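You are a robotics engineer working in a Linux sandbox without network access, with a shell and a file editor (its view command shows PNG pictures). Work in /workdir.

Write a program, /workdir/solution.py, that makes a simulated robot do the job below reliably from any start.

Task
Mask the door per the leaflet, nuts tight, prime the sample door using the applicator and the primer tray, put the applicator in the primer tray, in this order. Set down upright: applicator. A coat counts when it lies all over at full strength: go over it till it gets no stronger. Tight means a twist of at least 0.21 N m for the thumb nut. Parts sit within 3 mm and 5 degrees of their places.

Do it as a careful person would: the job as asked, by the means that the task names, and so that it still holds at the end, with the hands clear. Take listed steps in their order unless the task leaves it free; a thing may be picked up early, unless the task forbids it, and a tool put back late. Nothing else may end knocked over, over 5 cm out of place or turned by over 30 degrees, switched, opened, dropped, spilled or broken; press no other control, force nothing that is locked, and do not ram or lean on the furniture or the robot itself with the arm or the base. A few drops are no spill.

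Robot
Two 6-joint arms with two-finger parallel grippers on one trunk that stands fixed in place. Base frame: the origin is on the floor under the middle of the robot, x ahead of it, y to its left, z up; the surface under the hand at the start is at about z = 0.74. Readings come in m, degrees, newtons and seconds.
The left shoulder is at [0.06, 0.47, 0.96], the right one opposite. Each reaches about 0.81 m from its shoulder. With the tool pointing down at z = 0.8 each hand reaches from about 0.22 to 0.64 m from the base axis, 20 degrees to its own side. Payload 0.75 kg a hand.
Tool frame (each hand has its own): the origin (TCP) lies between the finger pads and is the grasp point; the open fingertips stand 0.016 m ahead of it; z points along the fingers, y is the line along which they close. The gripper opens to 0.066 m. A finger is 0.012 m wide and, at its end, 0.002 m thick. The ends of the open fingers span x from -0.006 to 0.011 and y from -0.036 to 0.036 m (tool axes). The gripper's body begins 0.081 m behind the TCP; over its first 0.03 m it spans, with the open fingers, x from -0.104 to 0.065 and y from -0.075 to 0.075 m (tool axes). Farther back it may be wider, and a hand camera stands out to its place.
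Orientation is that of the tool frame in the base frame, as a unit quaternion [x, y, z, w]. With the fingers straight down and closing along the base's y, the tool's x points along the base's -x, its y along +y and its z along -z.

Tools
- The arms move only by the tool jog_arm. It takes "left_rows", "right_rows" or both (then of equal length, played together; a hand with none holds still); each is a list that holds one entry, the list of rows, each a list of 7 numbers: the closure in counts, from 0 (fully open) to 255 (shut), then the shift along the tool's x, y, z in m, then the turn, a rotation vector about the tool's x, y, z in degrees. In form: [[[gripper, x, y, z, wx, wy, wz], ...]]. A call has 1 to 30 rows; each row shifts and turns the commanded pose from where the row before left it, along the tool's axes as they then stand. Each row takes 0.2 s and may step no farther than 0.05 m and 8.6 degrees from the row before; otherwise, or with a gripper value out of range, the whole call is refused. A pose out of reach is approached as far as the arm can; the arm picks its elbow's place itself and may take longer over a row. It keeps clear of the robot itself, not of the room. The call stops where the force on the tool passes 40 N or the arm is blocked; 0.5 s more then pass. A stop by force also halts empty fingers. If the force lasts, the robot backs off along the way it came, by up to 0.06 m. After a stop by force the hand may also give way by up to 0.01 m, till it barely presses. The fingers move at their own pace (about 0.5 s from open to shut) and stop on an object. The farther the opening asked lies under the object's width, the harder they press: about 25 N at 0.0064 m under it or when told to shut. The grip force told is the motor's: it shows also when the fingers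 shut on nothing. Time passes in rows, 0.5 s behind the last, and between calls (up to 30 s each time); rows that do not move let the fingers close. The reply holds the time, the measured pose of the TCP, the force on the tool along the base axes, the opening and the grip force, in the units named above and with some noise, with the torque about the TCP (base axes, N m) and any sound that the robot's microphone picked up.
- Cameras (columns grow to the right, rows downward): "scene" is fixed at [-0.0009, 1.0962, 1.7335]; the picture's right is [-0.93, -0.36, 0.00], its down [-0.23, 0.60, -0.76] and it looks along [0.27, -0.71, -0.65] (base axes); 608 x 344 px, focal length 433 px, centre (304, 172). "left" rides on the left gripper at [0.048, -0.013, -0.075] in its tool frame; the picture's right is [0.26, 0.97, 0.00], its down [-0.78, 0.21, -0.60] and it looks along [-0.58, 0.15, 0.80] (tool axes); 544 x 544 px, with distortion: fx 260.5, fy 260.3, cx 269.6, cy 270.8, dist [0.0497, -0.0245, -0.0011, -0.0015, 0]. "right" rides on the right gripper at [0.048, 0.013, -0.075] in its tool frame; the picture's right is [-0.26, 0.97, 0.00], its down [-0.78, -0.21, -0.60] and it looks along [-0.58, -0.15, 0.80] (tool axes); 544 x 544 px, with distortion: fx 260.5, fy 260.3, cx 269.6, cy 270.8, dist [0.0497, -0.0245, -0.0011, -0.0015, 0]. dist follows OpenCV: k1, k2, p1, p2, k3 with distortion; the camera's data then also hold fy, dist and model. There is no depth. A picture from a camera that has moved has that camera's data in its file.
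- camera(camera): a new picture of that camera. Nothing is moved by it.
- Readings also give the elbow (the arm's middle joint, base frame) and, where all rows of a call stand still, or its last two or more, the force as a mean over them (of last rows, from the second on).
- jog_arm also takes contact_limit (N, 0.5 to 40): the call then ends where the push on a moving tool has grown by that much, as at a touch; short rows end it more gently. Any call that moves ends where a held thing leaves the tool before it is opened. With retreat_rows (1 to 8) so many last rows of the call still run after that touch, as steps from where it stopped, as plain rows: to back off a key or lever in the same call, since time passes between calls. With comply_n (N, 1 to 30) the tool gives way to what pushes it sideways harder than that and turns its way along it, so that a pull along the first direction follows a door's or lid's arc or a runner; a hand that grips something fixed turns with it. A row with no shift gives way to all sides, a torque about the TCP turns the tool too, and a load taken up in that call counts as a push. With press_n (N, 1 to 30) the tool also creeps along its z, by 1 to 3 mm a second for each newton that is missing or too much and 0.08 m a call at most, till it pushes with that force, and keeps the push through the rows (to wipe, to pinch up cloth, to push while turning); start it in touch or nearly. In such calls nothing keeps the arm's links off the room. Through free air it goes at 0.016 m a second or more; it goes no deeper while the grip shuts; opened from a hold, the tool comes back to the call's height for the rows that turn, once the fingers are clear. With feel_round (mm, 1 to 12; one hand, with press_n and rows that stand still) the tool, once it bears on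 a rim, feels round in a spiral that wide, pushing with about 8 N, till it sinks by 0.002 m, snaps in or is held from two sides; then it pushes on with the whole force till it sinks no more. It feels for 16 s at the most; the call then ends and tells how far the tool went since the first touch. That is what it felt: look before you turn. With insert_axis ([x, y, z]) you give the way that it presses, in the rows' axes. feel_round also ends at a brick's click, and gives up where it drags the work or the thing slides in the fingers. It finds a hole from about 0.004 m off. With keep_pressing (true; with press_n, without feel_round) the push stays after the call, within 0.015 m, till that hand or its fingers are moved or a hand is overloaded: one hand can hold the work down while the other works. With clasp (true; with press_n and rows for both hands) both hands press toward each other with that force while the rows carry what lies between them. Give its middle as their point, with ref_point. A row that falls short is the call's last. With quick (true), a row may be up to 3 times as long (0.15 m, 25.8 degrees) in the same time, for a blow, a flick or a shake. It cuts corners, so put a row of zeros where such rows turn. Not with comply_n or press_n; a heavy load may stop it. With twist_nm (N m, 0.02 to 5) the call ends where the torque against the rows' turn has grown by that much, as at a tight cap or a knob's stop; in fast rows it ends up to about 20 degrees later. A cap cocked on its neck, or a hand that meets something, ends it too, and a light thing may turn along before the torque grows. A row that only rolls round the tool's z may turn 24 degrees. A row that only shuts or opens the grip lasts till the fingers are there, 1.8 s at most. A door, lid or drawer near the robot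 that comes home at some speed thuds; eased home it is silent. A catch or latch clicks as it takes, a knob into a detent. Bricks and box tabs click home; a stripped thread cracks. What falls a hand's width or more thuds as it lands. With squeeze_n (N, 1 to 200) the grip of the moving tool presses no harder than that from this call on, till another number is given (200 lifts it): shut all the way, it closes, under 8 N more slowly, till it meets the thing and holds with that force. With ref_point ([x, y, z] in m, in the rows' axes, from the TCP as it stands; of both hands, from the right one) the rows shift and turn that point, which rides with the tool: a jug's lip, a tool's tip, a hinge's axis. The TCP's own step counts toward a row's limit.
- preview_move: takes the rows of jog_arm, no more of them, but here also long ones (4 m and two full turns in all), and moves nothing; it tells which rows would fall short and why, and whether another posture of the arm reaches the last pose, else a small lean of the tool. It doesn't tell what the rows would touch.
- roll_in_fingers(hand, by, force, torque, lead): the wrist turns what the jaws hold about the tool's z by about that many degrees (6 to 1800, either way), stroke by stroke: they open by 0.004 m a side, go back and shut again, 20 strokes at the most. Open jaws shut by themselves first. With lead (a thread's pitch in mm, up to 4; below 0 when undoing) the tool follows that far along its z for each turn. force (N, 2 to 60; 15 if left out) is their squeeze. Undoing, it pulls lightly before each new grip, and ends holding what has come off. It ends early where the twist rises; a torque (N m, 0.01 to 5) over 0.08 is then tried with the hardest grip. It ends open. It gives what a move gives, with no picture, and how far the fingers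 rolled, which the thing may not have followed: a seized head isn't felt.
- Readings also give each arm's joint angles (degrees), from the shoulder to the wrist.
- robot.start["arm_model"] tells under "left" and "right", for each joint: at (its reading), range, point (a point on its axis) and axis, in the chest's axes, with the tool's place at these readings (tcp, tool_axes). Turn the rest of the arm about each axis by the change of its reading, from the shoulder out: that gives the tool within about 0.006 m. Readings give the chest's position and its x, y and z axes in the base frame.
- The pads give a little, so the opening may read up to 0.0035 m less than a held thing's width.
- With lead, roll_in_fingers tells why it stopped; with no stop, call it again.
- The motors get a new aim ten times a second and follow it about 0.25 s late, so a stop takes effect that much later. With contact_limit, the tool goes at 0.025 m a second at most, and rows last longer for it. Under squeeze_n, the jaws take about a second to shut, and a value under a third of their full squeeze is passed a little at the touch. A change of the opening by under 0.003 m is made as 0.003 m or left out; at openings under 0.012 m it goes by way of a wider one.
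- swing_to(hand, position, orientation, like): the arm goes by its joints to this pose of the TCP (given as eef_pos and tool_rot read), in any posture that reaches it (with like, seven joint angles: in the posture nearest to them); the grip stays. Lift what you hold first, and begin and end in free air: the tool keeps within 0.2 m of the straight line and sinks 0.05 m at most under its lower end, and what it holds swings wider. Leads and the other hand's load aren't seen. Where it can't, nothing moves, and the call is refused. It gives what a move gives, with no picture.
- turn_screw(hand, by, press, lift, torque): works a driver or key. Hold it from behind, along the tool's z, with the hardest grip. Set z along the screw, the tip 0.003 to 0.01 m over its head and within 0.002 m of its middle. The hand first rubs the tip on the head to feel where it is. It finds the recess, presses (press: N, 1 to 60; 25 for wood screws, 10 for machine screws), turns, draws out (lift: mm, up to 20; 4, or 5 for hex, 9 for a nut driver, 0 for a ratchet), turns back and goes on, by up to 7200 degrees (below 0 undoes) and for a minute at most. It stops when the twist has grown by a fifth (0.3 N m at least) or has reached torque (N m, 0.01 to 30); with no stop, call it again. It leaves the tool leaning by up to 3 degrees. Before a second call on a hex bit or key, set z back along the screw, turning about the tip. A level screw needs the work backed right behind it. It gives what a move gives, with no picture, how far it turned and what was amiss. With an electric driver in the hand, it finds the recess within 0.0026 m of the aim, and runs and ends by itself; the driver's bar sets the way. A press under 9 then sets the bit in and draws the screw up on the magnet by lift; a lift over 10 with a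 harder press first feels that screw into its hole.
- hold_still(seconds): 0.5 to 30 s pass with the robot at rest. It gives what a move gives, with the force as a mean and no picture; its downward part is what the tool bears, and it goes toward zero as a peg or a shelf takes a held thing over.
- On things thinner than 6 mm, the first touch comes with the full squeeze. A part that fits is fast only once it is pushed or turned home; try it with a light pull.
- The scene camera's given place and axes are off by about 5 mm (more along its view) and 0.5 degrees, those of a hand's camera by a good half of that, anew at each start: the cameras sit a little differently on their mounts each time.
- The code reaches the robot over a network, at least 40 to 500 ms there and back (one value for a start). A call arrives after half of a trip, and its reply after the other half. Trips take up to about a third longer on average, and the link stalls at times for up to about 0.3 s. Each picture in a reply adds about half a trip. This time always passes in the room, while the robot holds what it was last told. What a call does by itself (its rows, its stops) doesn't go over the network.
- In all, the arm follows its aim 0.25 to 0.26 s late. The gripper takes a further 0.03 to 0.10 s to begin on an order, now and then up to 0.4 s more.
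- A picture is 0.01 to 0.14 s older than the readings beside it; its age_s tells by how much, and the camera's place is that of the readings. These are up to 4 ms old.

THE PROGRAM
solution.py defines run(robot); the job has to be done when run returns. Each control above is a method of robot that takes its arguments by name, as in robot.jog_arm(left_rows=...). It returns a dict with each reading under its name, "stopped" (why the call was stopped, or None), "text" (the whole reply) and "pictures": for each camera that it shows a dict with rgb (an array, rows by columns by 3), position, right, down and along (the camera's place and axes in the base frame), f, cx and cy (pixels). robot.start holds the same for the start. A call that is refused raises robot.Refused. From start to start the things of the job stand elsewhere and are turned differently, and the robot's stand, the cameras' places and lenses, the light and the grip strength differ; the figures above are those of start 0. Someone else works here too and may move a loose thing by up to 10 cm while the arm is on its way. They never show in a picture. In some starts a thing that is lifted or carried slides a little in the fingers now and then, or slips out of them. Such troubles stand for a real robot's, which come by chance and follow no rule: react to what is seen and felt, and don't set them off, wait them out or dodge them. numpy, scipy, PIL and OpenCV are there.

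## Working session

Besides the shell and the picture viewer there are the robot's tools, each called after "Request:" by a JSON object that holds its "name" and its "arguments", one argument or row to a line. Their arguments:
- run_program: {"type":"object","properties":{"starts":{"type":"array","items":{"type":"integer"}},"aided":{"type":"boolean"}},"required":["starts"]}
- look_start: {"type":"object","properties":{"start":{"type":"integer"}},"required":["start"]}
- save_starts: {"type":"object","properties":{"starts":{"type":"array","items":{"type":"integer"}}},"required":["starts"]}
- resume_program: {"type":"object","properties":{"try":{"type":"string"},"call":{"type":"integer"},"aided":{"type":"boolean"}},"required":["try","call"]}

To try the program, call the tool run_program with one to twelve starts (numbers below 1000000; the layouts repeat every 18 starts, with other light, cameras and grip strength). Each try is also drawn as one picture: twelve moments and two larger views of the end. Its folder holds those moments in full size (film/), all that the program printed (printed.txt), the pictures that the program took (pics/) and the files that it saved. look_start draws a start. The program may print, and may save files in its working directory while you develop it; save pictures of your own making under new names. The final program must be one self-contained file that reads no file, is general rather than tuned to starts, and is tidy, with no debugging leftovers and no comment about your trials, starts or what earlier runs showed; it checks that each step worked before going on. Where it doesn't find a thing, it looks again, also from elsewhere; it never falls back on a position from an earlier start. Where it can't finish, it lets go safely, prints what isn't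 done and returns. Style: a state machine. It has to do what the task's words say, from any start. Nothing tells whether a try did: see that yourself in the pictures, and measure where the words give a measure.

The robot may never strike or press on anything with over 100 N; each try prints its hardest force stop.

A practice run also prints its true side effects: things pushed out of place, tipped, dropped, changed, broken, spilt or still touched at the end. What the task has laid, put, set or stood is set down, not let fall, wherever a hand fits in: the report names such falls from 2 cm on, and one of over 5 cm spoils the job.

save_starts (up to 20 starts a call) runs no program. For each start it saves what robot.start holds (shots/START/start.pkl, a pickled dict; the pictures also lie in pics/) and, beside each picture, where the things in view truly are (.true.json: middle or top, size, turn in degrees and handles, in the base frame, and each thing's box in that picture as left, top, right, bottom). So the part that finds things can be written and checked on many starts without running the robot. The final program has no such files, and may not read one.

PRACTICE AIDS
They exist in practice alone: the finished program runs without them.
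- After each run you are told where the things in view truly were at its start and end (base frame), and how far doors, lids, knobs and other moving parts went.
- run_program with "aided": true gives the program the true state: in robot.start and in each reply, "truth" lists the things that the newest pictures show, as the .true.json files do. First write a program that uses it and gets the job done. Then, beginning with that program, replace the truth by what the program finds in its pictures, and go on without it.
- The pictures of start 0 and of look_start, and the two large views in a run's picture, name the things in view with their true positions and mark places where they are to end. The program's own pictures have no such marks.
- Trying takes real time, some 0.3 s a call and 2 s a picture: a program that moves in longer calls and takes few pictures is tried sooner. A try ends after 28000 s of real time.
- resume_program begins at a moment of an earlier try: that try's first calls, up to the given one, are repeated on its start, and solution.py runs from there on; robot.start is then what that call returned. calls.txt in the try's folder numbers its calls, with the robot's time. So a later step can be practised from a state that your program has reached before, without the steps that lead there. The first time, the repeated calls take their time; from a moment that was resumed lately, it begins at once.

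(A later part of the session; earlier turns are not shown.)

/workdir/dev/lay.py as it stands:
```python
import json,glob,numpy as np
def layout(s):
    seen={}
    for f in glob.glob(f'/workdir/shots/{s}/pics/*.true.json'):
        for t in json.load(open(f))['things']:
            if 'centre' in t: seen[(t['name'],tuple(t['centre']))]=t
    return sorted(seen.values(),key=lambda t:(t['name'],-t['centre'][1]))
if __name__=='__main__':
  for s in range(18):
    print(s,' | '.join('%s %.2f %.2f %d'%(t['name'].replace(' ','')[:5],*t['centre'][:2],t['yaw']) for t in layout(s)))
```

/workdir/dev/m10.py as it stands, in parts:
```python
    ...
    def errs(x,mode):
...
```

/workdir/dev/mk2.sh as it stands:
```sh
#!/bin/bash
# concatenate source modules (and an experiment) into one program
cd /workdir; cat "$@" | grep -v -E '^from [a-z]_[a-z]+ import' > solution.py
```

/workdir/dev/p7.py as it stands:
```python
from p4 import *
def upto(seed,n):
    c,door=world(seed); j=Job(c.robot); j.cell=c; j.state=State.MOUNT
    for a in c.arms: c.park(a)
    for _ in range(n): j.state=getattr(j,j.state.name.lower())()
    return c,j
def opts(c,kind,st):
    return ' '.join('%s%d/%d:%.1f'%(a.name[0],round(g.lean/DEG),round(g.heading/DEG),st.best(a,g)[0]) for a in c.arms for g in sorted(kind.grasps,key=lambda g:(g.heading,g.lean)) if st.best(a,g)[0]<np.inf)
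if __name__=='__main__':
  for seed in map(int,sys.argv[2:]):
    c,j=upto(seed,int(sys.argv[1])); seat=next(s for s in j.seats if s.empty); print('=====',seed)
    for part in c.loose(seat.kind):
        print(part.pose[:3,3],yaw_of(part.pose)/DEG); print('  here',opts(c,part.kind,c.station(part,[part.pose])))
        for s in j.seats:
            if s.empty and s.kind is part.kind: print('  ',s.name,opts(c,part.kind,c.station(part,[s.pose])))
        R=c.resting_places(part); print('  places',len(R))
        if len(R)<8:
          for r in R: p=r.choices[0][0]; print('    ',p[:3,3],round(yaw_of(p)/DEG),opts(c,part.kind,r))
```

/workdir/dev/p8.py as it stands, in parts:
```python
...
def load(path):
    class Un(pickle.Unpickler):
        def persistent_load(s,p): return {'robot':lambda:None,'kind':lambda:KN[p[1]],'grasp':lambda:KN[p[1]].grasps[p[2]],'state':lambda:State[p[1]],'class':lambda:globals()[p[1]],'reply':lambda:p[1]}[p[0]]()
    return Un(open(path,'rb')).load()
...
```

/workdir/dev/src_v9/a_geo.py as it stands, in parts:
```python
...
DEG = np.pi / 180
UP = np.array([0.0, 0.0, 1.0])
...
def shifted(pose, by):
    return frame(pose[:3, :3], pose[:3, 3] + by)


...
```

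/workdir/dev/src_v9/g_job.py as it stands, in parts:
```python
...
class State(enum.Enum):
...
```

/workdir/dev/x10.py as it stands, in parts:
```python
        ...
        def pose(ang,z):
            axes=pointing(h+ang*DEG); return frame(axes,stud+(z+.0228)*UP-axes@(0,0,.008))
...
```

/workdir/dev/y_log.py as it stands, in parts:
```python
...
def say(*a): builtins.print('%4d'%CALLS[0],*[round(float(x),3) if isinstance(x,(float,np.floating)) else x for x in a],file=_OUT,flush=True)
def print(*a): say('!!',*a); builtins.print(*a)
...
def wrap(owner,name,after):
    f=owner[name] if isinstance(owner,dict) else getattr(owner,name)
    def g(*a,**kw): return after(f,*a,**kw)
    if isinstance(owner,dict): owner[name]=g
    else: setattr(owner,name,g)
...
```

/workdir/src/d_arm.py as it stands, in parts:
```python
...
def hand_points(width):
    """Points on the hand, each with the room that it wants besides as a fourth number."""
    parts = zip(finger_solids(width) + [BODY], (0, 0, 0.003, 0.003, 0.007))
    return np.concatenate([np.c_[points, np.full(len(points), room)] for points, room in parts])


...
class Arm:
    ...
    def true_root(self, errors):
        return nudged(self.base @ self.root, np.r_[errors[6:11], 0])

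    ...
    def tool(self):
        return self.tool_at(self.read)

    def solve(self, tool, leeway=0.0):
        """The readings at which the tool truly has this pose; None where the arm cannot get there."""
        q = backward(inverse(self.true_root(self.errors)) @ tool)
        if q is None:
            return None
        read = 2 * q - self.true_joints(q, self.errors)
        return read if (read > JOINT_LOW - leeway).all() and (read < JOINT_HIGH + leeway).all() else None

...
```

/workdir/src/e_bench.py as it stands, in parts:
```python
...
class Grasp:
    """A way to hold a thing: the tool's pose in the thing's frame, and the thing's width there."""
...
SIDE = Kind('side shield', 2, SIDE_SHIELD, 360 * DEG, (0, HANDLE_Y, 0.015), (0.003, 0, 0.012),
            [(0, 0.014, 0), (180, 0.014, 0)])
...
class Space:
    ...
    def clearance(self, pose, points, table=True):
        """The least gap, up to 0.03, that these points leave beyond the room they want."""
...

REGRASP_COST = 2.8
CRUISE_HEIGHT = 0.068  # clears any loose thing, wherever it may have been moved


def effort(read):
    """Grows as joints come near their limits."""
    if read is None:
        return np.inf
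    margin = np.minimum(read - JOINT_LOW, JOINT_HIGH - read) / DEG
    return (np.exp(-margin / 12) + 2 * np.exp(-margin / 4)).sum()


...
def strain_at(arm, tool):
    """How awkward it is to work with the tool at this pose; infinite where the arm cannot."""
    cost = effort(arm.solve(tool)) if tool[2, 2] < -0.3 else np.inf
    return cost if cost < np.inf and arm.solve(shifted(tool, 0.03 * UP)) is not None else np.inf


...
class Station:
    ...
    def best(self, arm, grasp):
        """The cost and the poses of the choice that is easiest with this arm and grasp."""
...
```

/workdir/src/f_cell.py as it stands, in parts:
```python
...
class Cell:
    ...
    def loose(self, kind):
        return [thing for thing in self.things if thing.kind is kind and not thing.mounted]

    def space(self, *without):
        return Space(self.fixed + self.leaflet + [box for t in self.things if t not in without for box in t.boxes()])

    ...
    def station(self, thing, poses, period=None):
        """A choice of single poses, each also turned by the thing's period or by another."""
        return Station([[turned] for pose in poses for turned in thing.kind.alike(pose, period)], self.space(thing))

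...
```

```bash
cd /workdir/dev && sed -i 's/c.arms=\[Arm(r,h,c.base) for h in(.left.,.right.)\]/c.arms=[Arm(r,h) for h in("left","right")]; c.arms[0].base=c.arms[1].base=c.base/' p4.py && sleep 560; grep -c ' ok ' /tmp/p4a.txt; grep -A1 BAD /tmp/p4a.txt
```

```text
64
18 door 0.495 -0.02 BAD MOUNT: the side shield cannot be brought to its place @ fetch < mount < one seen 1 e:L-14 e:R7 1s 
      e(0.44 0.21 2) s(0.51 0.30 -1) s(0.50 0.47 11) e(0.52 -0.25 -4) p(0.41 -0.44 61) a(0.61 -0.51 3) t(0.32 -0.51 0) t(0.33 -0.14 0) [2. 4. 2. 3. 1. 2. 1. 4.]
--
22 door 0.495 0.03 BAD MOUNT: the side shield cannot be brought to its place @ fetch < mount < one seen 1 e:L14 e:R14 2s 
      e(0.54 0.23 17) s(0.48 0.35 178) s(0.50 0.53 140) e(0.43 -0.16 8) p(0.53 -0.43 73) a(0.34 -0.40 18) t(0.59 -0.22 0) t(0.62 -0.31 0) [4. 3. 2. 3. 2. 1. 5. 3.]
--
51 door 0.495 0.03 BAD MOUNT: the side shield cannot be brought to its place @ fetch < mount < one seen 1 e:L7 e:R-14 2s 
      e(0.47 0.25 -10) s(0.52 0.36 -5) s(0.45 0.47 -5) e(0.47 -0.25 20) p(0.68 -0.36 -90) a(0.41 -0.48 114) t(0.33 -0.19 0) t(0.52 -0.32 0) [4. 4. 3. 3. 3. 1. 4. 4.]
```

```bash
cd /workdir/dev && cat > p12.py <<'E'
from p7 import *
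for seed in map(int,sys.argv[1:]):
    c,j=upto(seed,2); seat=next(s for s in j.seats if s.empty); print('=====',seed,[a.true_root(a.errors)[:3,3] for a in c.arms])
    for a in c.arms: print(a.name,a.errors[:6]/DEG,a.errors[6:9]*1000,a.errors[9:11]/DEG,a.errors[17:]/DEG)
    part=c.loose(SIDE)[0]; goal=c.station(part,[seat.pose]); print(seat.name,opts(c,SIDE,goal))
    a=c.arms[1]
    for head in(0,180):
      for lean in range(28,71,7):
        g=Grasp(SIDE,head*DEG,(lean if head else -lean)*DEG,.014,0); t=seat.pose@g.tool
        r=a.solve(t,20*DEG); r2=a.solve(shifted(t,.03*UP),20*DEG)
        print(head,lean,None if r is None else r/DEG,r2 is not None,'strain %.1f'%strain_at(a,t),'gap %.1f'%(1000*goal.space.clearance(t,hand_points(g.opening))))
E
python3 p12.py 18 22 51
```

```text
===== 18 [array([-0.437,  0.489,  0.22 ]), array([-0.439, -0.451,  0.223])]
left [-0.516 -0.32  -0.008  1.523 -0.417  0.616] [-1.434 -0.842  0.469] [0.142 0.376] [-0.     0.001 -0.054 -0.154 -0.026  0.   ]
right [-1.157 -0.012 -0.087  3.119 -0.716  1.267] [-3.877 -1.205  3.343] [0.008 0.347] [ 0.    -0.008 -0.05  -0.065 -0.017  0.   ]
far side shield 
0 28 None False strain inf gap 8.7
0 35 [ 34.257  70.843  28.377  28.997  64.622 111.721] True strain inf gap 8.3
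0 42 [ 32.62   67.395  38.569  39.336  58.025 101.791] True strain inf gap 8.0
0 49 [31.108 66.35  44.463 50.392 54.865 91.509] True strain inf gap -0.4
0 56 [29.76  66.687 48.043 61.493 54.192 81.404] True strain inf gap -7.2
0 63 [28.616 68.086 49.858 71.898 55.496 72.262] True strain inf gap -15.1
0 70 [27.706 70.394 50.101 81.152 58.256 64.646] True strain inf gap -30.7
180 28 None False strain inf gap 8.7
180 35 [ 34.651  72.436  24.496  28.326  66.363 -66.58 ] True strain inf gap 8.3
180 42 [ 32.99   67.907  36.736  38.702  58.766 -76.845] True strain inf gap 7.7
180 49 [ 31.445  66.451  43.336  49.781  55.226 -87.244] True strain inf gap -0.9
180 56 [ 30.056  66.506  47.382  60.965  54.313 -97.507] True strain inf gap -1.0
180 63 [  28.861   67.677   49.581   71.502   55.466 -106.856] True strain inf gap -10.0
180 70 [  27.894   69.783   50.182   80.898   58.148 -114.708] True strain inf gap -21.8
===== 22 [array([-0.442,  0.44 ,  0.222]), array([-0.44 , -0.497,  0.222])]
left [ 0.039 -0.288 -0.057  0.121 -1.946  0.565] [-7.175  0.252  1.928] [0.201 0.527] [ 0.    -0.018 -0.04  -0.183 -0.054  0.   ]
right [ 0.912 -0.135  0.025 -3.05  -0.914  1.944] [-5.35   2.683  1.893] [-0.466  0.165] [-0.     0.001 -0.105 -0.172 -0.038  0.   ]
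far side shield 
0 28 None False strain inf gap 8.7
0 35 None False strain inf gap 8.3
0 42 None False strain inf gap 8.0
0 49 None True strain inf gap -0.4
0 56 [31.587 76.131 28.184 61.56  56.282 94.109] True strain inf gap -7.2
0 63 [30.55  76.07  32.79  73.061 55.102 83.587] True strain inf gap -15.1
0 70 [29.729 77.809 34.025 83.443 56.164 74.903] True strain inf gap -30.7
180 28 None False strain inf gap 8.7
180 35 None False strain inf gap 8.3
180 42 None False strain inf gap 7.7
180 49 None False strain inf gap -0.9
180 56 [ 31.855  76.54   26.368  60.708  56.804 -84.273] True strain inf gap -1.0
180 63 [ 30.772  75.896  32.076  72.475  55.211 -95.293] True strain inf gap -10.0
180 70 [  29.899   77.274   33.989   83.093   56.105 -104.378] True strain inf gap -21.8
===== 51 [array([-0.444,  0.442,  0.223]), array([-0.437, -0.499,  0.223])]
left [ 0.716  0.383  0.034 -2.21  -2.313  3.898] [-8.847  2.414  2.407] [ 0.075 -0.073] [-0.    -0.014 -0.066 -0.134 -0.06   0.   ]
right [-0.369 -0.125  0.157  0.913 -0.582 -1.084] [-1.8    0.513  2.782] [-0.297  0.18 ] [-0.    -0.017 -0.02  -0.182 -0.005  0.   ]
far side shield 
0 28 None False strain inf gap 8.7
0 35 None False strain inf gap 8.3
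0 42 None False strain inf gap 8.0
0 49 [ 34.416  79.135  18.264  45.583  60.283 108.978] True strain inf gap -0.4
0 56 [33.189 75.55  29.623 58.033 55.103 96.257] True strain inf gap -7.2
0 63 [32.146 75.67  33.877 69.572 54.146 85.733] True strain inf gap -15.1
0 70 [31.319 77.452 35.037 79.995 55.359 76.977] True strain inf gap -30.7
180 28 None False strain inf gap 8.7
180 35 None False strain inf gap 8.3
180 42 None False strain inf gap 7.7
180 49 None True strain inf gap -0.9
180 56 [ 33.458  75.864  27.997  57.211  55.564 -82.205] True strain inf gap -1.0
180 63 [ 32.37   75.472  33.208  68.989  54.24  -93.163] True strain inf gap -10.0
180 70 [  31.49    76.914   35.004   79.642   55.294 -102.301] True strain inf gap -21.8
```

```bash
cd /workdir/dev && python3 - <<'E'
from lay import *
for s in list(range(18))+[1008,1026,1016,1019]:
    print(s,s%18,[t['centre'] for t in layout(s) if t['name']=='sample door'])
E
sed -i 's/^    a=c.arms\[1\]/    a=c.arms[int(os.environ.get("A",1))]/; 1i import os' p12.py; sed -i 's/(lean if head else -lean)\*DEG/(lean if head else -lean)*DEG*(-a.side)/' p12.py; A=0 python3 p12.py 22 51; grep -h -B0 "take side" ../runs/0{32,34,37,39,42,51}/*/out.txt | awk '{print $5,$7,$9}' | sort | uniq -c | sort -rn | head -40; ls ../runs/042
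```

```text
0 0 [[0.495, -0.02, 0.761]]
1 1 [[0.445, 0.18, 0.761]]
2 2 [[0.395, 0.13, 0.761]]
3 3 [[0.495, 0.08, 0.761]]
4 4 [[0.445, 0.13, 0.761]]
5 5 [[0.445, 0.18, 0.761]]
6 6 [[0.445, -0.02, 0.761]]
7 7 [[0.445, 0.08, 0.761]]
8 8 [[0.495, 0.03, 0.761]]
9 9 [[0.445, 0.08, 0.761]]
10 10 [[0.445, 0.08, 0.761]]
11 11 [[0.495, 0.03, 0.761]]
12 12 [[0.445, 0.13, 0.761]]
13 13 [[0.445, 0.08, 0.761]]
14 14 [[0.445, 0.13, 0.761]]
15 15 [[0.395, 0.08, 0.761]]
16 16 [[0.395, 0.03, 0.761]]
17 17 [[0.495, 0.08, 0.761]]
1008 0 [[0.495, -0.02, 0.761]]
1026 0 [[0.495, -0.02, 0.761]]
1016 8 [[0.495, 0.03, 0.761]]
1019 11 [[0.495, 0.03, 0.761]]
===== 22 [array([-0.442,  0.44 ,  0.222]), array([-0.44 , -0.497,  0.222])]
left [ 0.039 -0.288 -0.057  0.121 -1.946  0.565] [-7.175  0.252  1.928] [0.201 0.527] [ 0.    -0.018 -0.04  -0.183 -0.054  0.   ]
right [ 0.912 -0.135  0.025 -3.05  -0.914  1.944] [-5.35   2.683  1.893] [-0.466  0.165] [-0.     0.001 -0.105 -0.172 -0.038  0.   ]
far side shield 
0 28 None False strain inf gap 8.7
0 35 [-32.493  69.974  29.357 -32.467  66.147  67.102] True strain inf gap 8.3
0 42 [-30.806  66.579  39.322 -42.711  59.808  76.899] True strain inf gap 7.7
0 49 [-29.239  65.463  45.252 -53.644  56.774  87.057] True strain 3.0 gap -0.9
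0 56 [-27.832  65.697  48.958 -64.604  56.178  97.042] True strain 3.0 gap -1.0
0 63 [-26.625  66.972  50.963 -74.885  57.532 106.098] True strain inf gap -10.0
0 70 [-25.65   69.138  51.462 -84.049  60.335 113.689] True strain inf gap -21.8
180 28 None False strain inf gap 8.7
180 35 [ -32.093   68.857   32.278  -33.051   64.839 -111.438] True strain inf gap 8.3
180 42 [ -30.43    66.172   40.948  -43.306   59.16  -101.802] True strain inf gap 8.0
180 49 [-28.897  65.413  46.281 -54.219  56.455 -91.742] True strain 2.9 gap -0.4
180 56 [-27.533  65.906  49.564 -65.098  56.076 -81.903] True strain 3.2 gap -7.2
180 63 [-26.377  67.399  51.209 -75.254  57.569 -73.044] True strain inf gap -15.1
180 70 [-25.46   69.757  51.369 -84.286  60.444 -65.676] True strain inf gap -30.7
===== 51 [array([-0.444,  0.442,  0.223]), array([-0.437, -0.499,  0.223])]
left [ 0.716  0.383  0.034 -2.21  -2.313  3.898] [-8.847  2.414  2.407] [ 0.075 -0.073] [-0.    -0.014 -0.066 -0.134 -0.06   0.   ]
right [-0.369 -0.125  0.157  0.913 -0.582 -1.084] [-1.8    0.513  2.782] [-0.297  0.18 ] [-0.    -0.017 -0.02  -0.182 -0.005  0.   ]
far side shield 
0 28 None False strain inf gap 8.7
0 35 [-33.25   71.831  25.436 -29.876  68.116  62.589] True strain inf gap 8.3
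0 42 [-31.579  67.657  36.973 -40.12   60.985  72.626] True strain inf gap 7.7
0 49 [-30.026  66.322  43.34  -51.006  57.659  82.789] True strain inf gap -0.9
0 56 [-28.633  66.451  47.243 -61.946  56.864  92.761] True strain inf gap -1.0
0 63 [-27.438  67.672  49.342 -72.243  58.06  101.82 ] True strain inf gap -10.0
0 70 [-26.474  69.815  49.867 -81.451  60.731 109.423] True strain inf gap -21.8
180 28 None False strain inf gap 8.7
180 35 [ -32.854   70.388   29.018  -30.508   66.519 -115.779] True strain inf gap 8.3
180 42 [ -31.207   67.181   38.738  -40.724   60.28  -106.036] True strain inf gap 8.0
180 49 [-29.688  66.241  44.428 -51.585  57.314 -95.993] True strain inf gap -0.4
180 56 [-28.337  66.645  47.878 -62.442  56.749 -86.176] True strain inf gap -7.2
180 63 [-27.193  68.091  49.599 -72.614  58.091 -77.32 ] True strain inf gap -15.1
180 70 [-26.286  70.433  49.772 -81.688  60.836 -69.945] True strain inf gap -30.7grep: ../runs/032/*/out.txt: No such file or directory
grep: ../runs/034/*/out.txt: No such file or directory
grep: ../runs/037/*/out.txt: No such file or directory
grep: ../runs/039/*/out.txt: No such file or directory
grep: ../runs/042/*/out.txt: No such file or directory
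grep: ../runs/051/*/out.txt: No such file or directory
ls: cannot access '../runs/042': No such file or directory
```

```bash
cd /workdir && python3 - <<'E'
import pickle
s=pickle.load(open('shots/1008/start.pkl','rb'))
for h in('left','right'): print(h,s['arm_model'][h]['range'],s['arm_model'][h]['at'])
import glob
print([ (pickle.load(open(f'shots/{k}/start.pkl','rb'))['chest position']) for k in range(1000,1020)])
E
ls runs | tail -30
```

```text
left [[-175.0, 175.0], [-104.0, 70.0], [0.0, 0.0], [2.0, 178.0], [-175.0, 175.0], [-105.0, 126.0], [-175.0, 175.0]] [53.26, 23.95, 0.0, 60.26, 0.14, 96.56, 53.17]
right [[-175.0, 175.0], [-104.0, 70.0], [0.0, 0.0], [2.0, 178.0], [-175.0, 175.0], [-105.0, 126.0], [-175.0, 175.0]] [35.85, 6.66, 0.0, 85.97, 0.05, 87.98, 35.7]
[[0.0001, -0.0, 0.9599], [-0.0001, -0.0, 0.9602], [0.0, -0.0001, 0.9601], [0.0001, 0.0, 0.96], [-0.0001, -0.0, 0.9598], [-0.0001, 0.0002, 0.96], [0.0, 0.0, 0.9599], [-0.0002, 0.0, 0.96], [0.0001, -0.0001, 0.9601], [-0.0002, -0.0001, 0.9601], [-0.0002, 0.0001, 0.96], [-0.0, 0.0001, 0.9599], [-0.0001, -0.0001, 0.96], [-0.0001, -0.0, 0.9599], [-0.0, 0.0, 0.96], [0.0001, -0.0001, 0.9598], [0.0001, 0.0, 0.9601], [0.0001, 0.0001, 0.9601], [-0.0001, 0.0, 0.96], [0.0, -0.0, 0.9598]]
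039_start135
039_start136
039_start137
040_start137
041_start137
042_start138
042_start139
042_start140
042_start141
042_start142
042_start143
042_start144
042_start145
042_start146
042_start147
042_start148
042_start149
051_start1014
051_start1025
051_start1036
051_start1039
051_start1056
051_start1067
051_start1072
051_start1095
051_start1102
051_start1107
051_start1153
051_start139
052_start1107
```

```bash
cd /workdir && for d in runs/0{3,4,5}*_start*; do s=${d##*start}; m=$((s%18)); if [ $m = 0 -o $m = 8 -o $m = 11 ] && [ -f $d/out.txt ]; then echo "$d L$m: $(grep 'take ' $d/out.txt | awk '{printf "%s:%s%s/%s ",substr($3,1,1),substr(($3=="applicator")?$4:$5,1,1),($3=="applicator")?$6:$7,($3=="applicator")?$8:$9}') $(grep strokes $d/out.txt | awk '{printf "[%s %s %s..%s] ",$3,$4,$5,$6}')"; fi; done; python3 - <<'E'
import pickle,numpy as np
np.set_printoptions(precision=1,suppress=True,linewidth=170)
E=np.array(pickle.load(open('/workdir/dev/errs.pkl','rb'))); print(E.shape)
print('shoulder x',np.sort(E[:,6]*1000)[::4]); print('y',np.sort(E[:,7]*1000)[::4]); print('z',np.sort(E[:,8]*1000)[::4]); print('q1',np.sort(E[:,1]*57.3)[::4])
E
```

```text
runs/030_start80 L8: e:l14/0 e:l14/0 e:l21/0 e:r14/0 s:l-42/180 s:l7/180 s:l-28/0 t:r49/0 t:r-21/0 t:r-21/0 a:r28/0 a:l35/90 a:r28/0  
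runs/030_start83 L11: e:l7/0 e:r21/0 e:r21/0 s:l-42/180 s:l-42/180 s:l-7/0 t:r49/0 t:r21/0 t:r21/0 a:r-28/0  
runs/031_start72 L0: e:l21/0 e:r14/0 e:r14/0 s:l42/0 s:r-42/0 s:r-42/0 s:l-28/0 t:r42/0 t:r42/0 t:r-42/0  
runs/031_start80 L8: e:l14/0 e:r14/0 s:l-42/180 s:l7/180 t:r49/0 t:r49/0 t:r49/0 t:r49/0 t:r49/0 t:r21/0 t:r28/0 t:r28/0 t:r28/0 t:r28/0 t:r28/0  
runs/031_start83 L11: e:l7/0 e:l7/0 e:r21/0 s:l-42/180 s:l-42/180 s:l-7/0 t:r49/0 t:r49/0 t:r49/0 t:r21/0 t:r49/0  
runs/032_start101 L11: e:l7/0 e:r21/0 s:l-42/180 s:l-42/180 s:l-7/0 t:r49/0 t:r21/0 a:r-28/0 a:l42/0 a:l42/0 a:r-28/0  [left 42 -14..-64] [left 0 52..-158] 
runs/032_start90 L0: e:l21/0 e:r14/0 s:l42/0 s:l42/0 s:r-42/0 s:l-28/0 t:r42/0 t:r14/0 a:r42/90  [right 42 65..15] [right 0 159..-51] 
runs/032_start98 L8: e:l14/0 e:r14/0 s:l-42/180 s:l7/180 t:r49/0 t:r-21/0 a:r28/0 a:l42/0 a:r-28/0  [left 42 -14..-64] [left 0 51..-159] 
runs/034_start108 L0: e:l21/0 e:r14/0 s:l42/0 s:r-42/0 s:l-28/0 s:l-28/0 t:r42/0 t:r14/0 a:r42/90  [right 42 65..15] [right 0 159..-51] 
runs/037_start116 L8: e:l14/0 e:l28/0 e:r14/0 s:l-42/180 s:l7/180 t:r49/0 t:r-21/0 a:r28/0 a:l42/0 a:r28/0  [left 42 -9..-69] [left 0 51..-159] 
runs/037_start119 L11: e:l7/0 e:r21/0 s:l0/180 s:l-42/180 s:l-7/0 t:r49/0 t:r21/0 a:r-28/0 a:l49/0 a:l49/0 a:r-28/0  [left 42 -14..-64] [left 0 52..-158] 
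runs/039_start126 L0: e:l21/0 e:r14/0 s:l42/0 s:r-42/0 s:l-28/0 t:r42/0 t:r14/0 a:r42/90  [right 42 65..15] [right 0 159..-51] 
runs/039_start134 L8: e:l14/0 e:r14/0 s:l-42/180 s:l-42/180 s:l7/180 t:r49/0 t:r-21/0 a:r28/0 a:l42/0 a:r-28/0  [left 42 -14..-69] [left 0 51..-159] 
runs/039_start137 L11: e:l7/0 e:r21/0 s:l-42/180  
runs/040_start137 L11: s:l-42/180 s:l-7/0  
runs/041_start137 L11: s:l-7/0  
runs/042_start144 L0: e:l21/0 e:l14/0 e:r14/0 s:l42/0 s:r-42/0 s:l-28/0 t:r42/0 t:r14/0 a:r42/90  [right 42 65..15] [right 0 159..-51] 
(142, 23)
shoulder x [-13.6 -11.4  -8.3  -7.5  -7.2  -6.4  -5.8  -5.2  -4.8  -4.5  -4.1  -3.7  -3.   -2.1  -1.8  -1.6  -1.5  -1.   -0.7  -0.3   0.1   0.6   1.1   1.5   2.5   2.9   3.1   3.5
   3.8   4.2   4.4   4.6   4.8   4.9   5.3   5.7]
y [-3.5 -2.4 -2.1 -1.9 -1.6 -1.3 -0.9 -0.8 -0.5 -0.5 -0.3 -0.   0.1  0.2  0.3  0.4  0.6  0.7  0.8  1.   1.3  1.4  1.6  1.8  1.9  2.   2.   2.1  2.4  2.5  2.6  2.8  3.3
  3.5  4.   4.7]
z [-1.3 -0.1  0.1  0.6  0.8  0.8  0.9  1.1  1.2  1.3  1.4  1.4  1.5  1.6  1.6  1.7  1.7  1.8  1.9  1.9  2.1  2.2  2.3  2.4  2.5  2.8  2.8  3.   3.2  3.3  3.4  3.5  3.6
  3.8  4.1  5.8]
q1 [-0.8 -0.6 -0.5 -0.5 -0.4 -0.4 -0.4 -0.4 -0.4 -0.4 -0.4 -0.3 -0.3 -0.3 -0.3 -0.3 -0.2 -0.2 -0.2 -0.2 -0.2 -0.1 -0.1 -0.1 -0.1 -0.  -0.   0.   0.1  0.1  0.1  0.2  0.2
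  0.3  0.3  0.5]
```

```bash
cd /workdir/dev && cat p8.py; cat > p13.py <<'E'
from p8 import *
import glob
for d in sorted(glob.glob('../runs/0[345]*_start*')):
    s=int(d.split('start')[1])
    if s%18 not in(0,8,11) or int(d[8:11])<32: continue
    try: R=pickle.load(open(d+'/rep.pkl','rb'))
    except Exception as e: continue
    q=np.array([[r[h+'_joint angles'] for h in('left','right')] for r in R]); out='%s L%d max q1 %s min q2 %s'%(d[8:],s%18,q[:,:,1].max(0),q[:,:,3].min(0))
    for f in sorted(glob.glob(d+'/state_*.pkl')):
        j=load(f)
        if j.state is State.MOUNT and next(x for x in j.seats if x.empty).name=='far side shield':
            c=j.cell; part=c.loose(SIDE)[0]; st=c.station(part,[j.seats[2].pose])
            out+=' '+' '.join('%s%d/%d:%.1f q1=%.1f'%(a.name[0],round(g.lean/DEG),round(g.heading/DEG),st.best(a,g)[0],a.solve(j.seats[2].pose@g.tool)[1]/DEG) for a in c.arms for g in SIDE.grasps if st.best(a,g)[0]<np.inf); break
    print(out)
E
python3 p13.py
```

```text
from util import *
from g_job import *
import re,io
from lay import layout
KN={k.name:k for k in KINDS}
def load(path):
    class Un(pickle.Unpickler):
        def persistent_load(s,p): return {'robot':lambda:None,'kind':lambda:KN[p[1]],'grasp':lambda:KN[p[1]].grasps[p[2]],'state':lambda:State[p[1]],'class':lambda:globals()[p[1]],'reply':lambda:p[1]}[p[0]]()
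    return Un(open(path,'rb')).load()
if __name__=='__main__':
  from p7 import opts
  E=[]
  for run in sorted(glob.glob('../runs/03[2479]_*')+glob.glob('../runs/042_*')+glob.glob('../runs/051_*')):
    s=int(run.split('start')[1]); fs=sorted(glob.glob(run+'/state_*'))
    if not fs: continue
    j=load(fs[0]); c=j.cell; d=[t for t in layout(s%18) if t['name']=='sample door'][0]['centre']
    for a in c.arms:
        e=a.errors.copy(); e[6:9]=a.true_root(a.errors)[:3,3]+(d[0],d[1],.74)-a.root[:3,3]; E.append(e)
    if s%18 in(0,11,8):
        for f in fs:
            j=load(f)
            if not j.seats[1].empty: break
        c=j.cell; part=c.loose(SIDE)[0]; print(s,d[:2],opts(c,SIDE,c.station(part,[j.seats[2].pose])), 'leaf x %.3f'%c.leaflet[0][0][0,3])
  E=np.array(E); k=np.r_[[1/DEG]*6,[1000]*3,[1/DEG]*2,[1000]*3,[1/DEG]*9]
  print('mean',E.mean(0)*k); print('std',E.std(0)*k); pickle.dump(E,open('errs.pkl','wb'))
032_start101 L11 max q1 [63.7 64.9] min q2 [28.9 29.3] l-35/180:3.7 q1=66.0 l42/0:2.6 q1=64.3 l-42/180:2.4 q1=64.0
032_start90 L0 max q1 [55.4 65. ] min q2 [30.  31.5] r-42/0:2.8 q1=64.7 r42/180:3.0 q1=65.1
032_start98 L8 max q1 [64.7 62.9] min q2 [29.5 28.8] l-35/180:3.4 q1=65.6 l42/0:2.4 q1=63.9 l-42/180:2.3 q1=63.6
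034_start108 L0 max q1 [56.8 65.5] min q2 [31.  35.4] r-42/0:2.6 q1=64.5 r42/180:2.8 q1=64.8
037_start116 L8 max q1 [63.8 63. ] min q2 [29.4 29.8] l-35/180:3.3 q1=65.4 l42/0:2.4 q1=63.8 l-42/180:2.2 q1=63.5
037_start119 L11 max q1 [64.3 65.6] min q2 [28.9 31.2] l42/0:2.7 q1=64.5 l-42/180:2.5 q1=64.1
039_start126 L0 max q1 [59.7 65.9] min q2 [27.1 35.9] r-42/0:2.8 q1=64.8 r42/180:3.0 q1=65.2
039_start134 L8 max q1 [64.1 63.2] min q2 [27.9 28. ] l-35/180:3.3 q1=65.5 l42/0:2.4 q1=63.9 l-42/180:2.3 q1=63.6
039_start137 L11 max q1 [62.7 56.9] min q2 [28.8 35.8] l-35/180:3.5 q1=65.7 l42/0:2.5 q1=64.1 l-42/180:2.3 q1=63.8
040_start137 L11 max q1 [ 63.7 -20.3] min q2 [ 43.8 123.3] l-35/180:3.5 q1=65.7 l42/0:2.5 q1=64.1 l-42/180:2.3 q1=63.8
041_start137 L11 max q1 [63.  31.9] min q2 [46.7 64. ]
042_start144 L0 max q1 [59.7 65.6] min q2 [27.3 31.1] r-42/0:2.7 q1=64.6 r42/180:2.9 q1=65.0
```

```bash
cd /workdir && pkill -f p4.py; grep -c ' ok ' /tmp/p4a.txt; grep -A1 BAD /tmp/p4a.txt | cut -c1-200; python3 - <<'E'
p='src/e_bench.py'; s=open(p).read()
s=s.replace('''    cost = effort(arm.solve(tool)) if tool[2, 2] < -0.3 else np.inf
    return cost if cost < np.inf and arm.solve(shifted(tool, 0.03 * UP)) is not None else np.inf
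''','''    cost = effort(arm.solve(tool, STRETCH)) if tool[2, 2] < -0.3 else np.inf
    return cost if cost < np.inf and arm.solve(shifted(tool, 0.03 * UP), STRETCH) is not None else np.inf
''').replace('''REGRASP_COST = 2.8
''','''REGRASP_COST = 2.8
STRETCH = 2.5 * DEG  # past the joints' working range, which ends short of their stops
''')
open(p,'w').write(s)
E
cd dev; time python3 p4.py - 18 22 51 $(grep BAD /tmp/p4a.txt | awk 'NR>3{print $1}')
```

```text
73
18 door 0.495 -0.02 BAD MOUNT: the side shield cannot be brought to its place @ fetch < mount < one seen 1 e:L-14 e:R7 1s 
      e(0.44 0.21 2) s(0.51 0.30 -1) s(0.50 0.47 11) e(0.52 -0.25 -4) p(0.41 -0.44 61) a(0.61 -0.51 3) t(0.32 -0.51 0) t(0.33 -0.14 0) [2. 4. 2. 3. 1. 2. 1. 4.]
--
22 door 0.495 0.03 BAD MOUNT: the side shield cannot be brought to its place @ fetch < mount < one seen 1 e:L14 e:R14 2s 
      e(0.54 0.23 17) s(0.48 0.35 178) s(0.50 0.53 140) e(0.43 -0.16 8) p(0.53 -0.43 73) a(0.34 -0.40 18) t(0.59 -0.22 0) t(0.62 -0.31 0) [4. 3. 2. 3. 2. 1. 5. 3.]
--
51 door 0.495 0.03 BAD MOUNT: the side shield cannot be brought to its place @ fetch < mount < one seen 1 e:L7 e:R-14 2s 
      e(0.47 0.25 -10) s(0.52 0.36 -5) s(0.45 0.47 -5) e(0.47 -0.25 20) p(0.68 -0.36 -90) a(0.41 -0.48 114) t(0.33 -0.19 0) t(0.52 -0.32 0) [4. 4. 3. 3. 3. 1. 4. 4.]
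--
71 door 0.495 -0.02 BAD MOUNT: the side shield cannot be brought to its place @ fetch < mount < one seen 1 e:L21 e:R14 2s 
      e(0.52 0.16 3) s(0.44 0.30 -2) s(0.55 0.48 -104) e(0.57 -0.31 -122) p(0.69 -0.35 161) a(0.60 -0.44 162) t(0.38 -0.21 0) t(0.40 -0.51 0) [5. 1. 2. 2. 2. 4. 5. 1.]
18 door 0.495 -0.02 ok seen 1 e:L-14 e:R7 s:L-42 s:R-42 s:L-21 t:R42 t:R-21 turnr40 turnr210 a:R14 a:R49 15s 
22 door 0.495 0.03 ok seen 1 e:L14 e:R14 s:L42 s:L7 t:R49 t:R21 turnl49 turnl210 a:R-28 a:L49 a:R-28 16s 
51 door 0.495 0.03 ok seen 1 e:L7 e:R-14 s:L-42 s:L-14 t:R49 t:R21 turnl40 turnl210 a:R-35 a:L49 a:R28 14s 
71 door 0.495 -0.02 BAD MOUNT: the side shield cannot be brought to its place @ fetch < mount < one seen 1 e:L21 e:R14 2s 
      e(0.52 0.16 3) s(0.44 0.30 -2) s(0.55 0.48 -104) e(0.57 -0.31 -122) p(0.69 -0.35 161) a(0.60 -0.44 162) t(0.38 -0.21 0) t(0.40 -0.51 0) [5. 1. 2. 2. 2. 4. 5. 1.]
real	0m31.103s
user	0m48.082s
sys	0m0.256s
```

```bash
cd /workdir && cat > dev/e60.py <<'E'
_n=[0]
def _bp(f,views,colour,*a,**kw):
    r=f(views,colour,*a,**kw)
    if colour=='wood' and a[2]==(0.15,-0.5):
        _n[0]+=1; say('door look',_n[0],r[0][0],r[0][1][:2,3])
        if _n[0]<=(3 if int(views[0].rgb.sum())%2 else 6) and _n[0]<=6: return [(0.0,r[0][1])]
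    return r
wrap(G,'best_places',_bp)
E
dev/mk2.sh src/[a-g]_*.py dev/y_log.py dev/e60.py; python3 -c "import ast;ast.parse(open('solution.py').read())"; cd dev; N=1 nohup nice python3 p4.py 0 300 > /tmp/p4b.txt 2>&1 &
```

```text
(no output)
```

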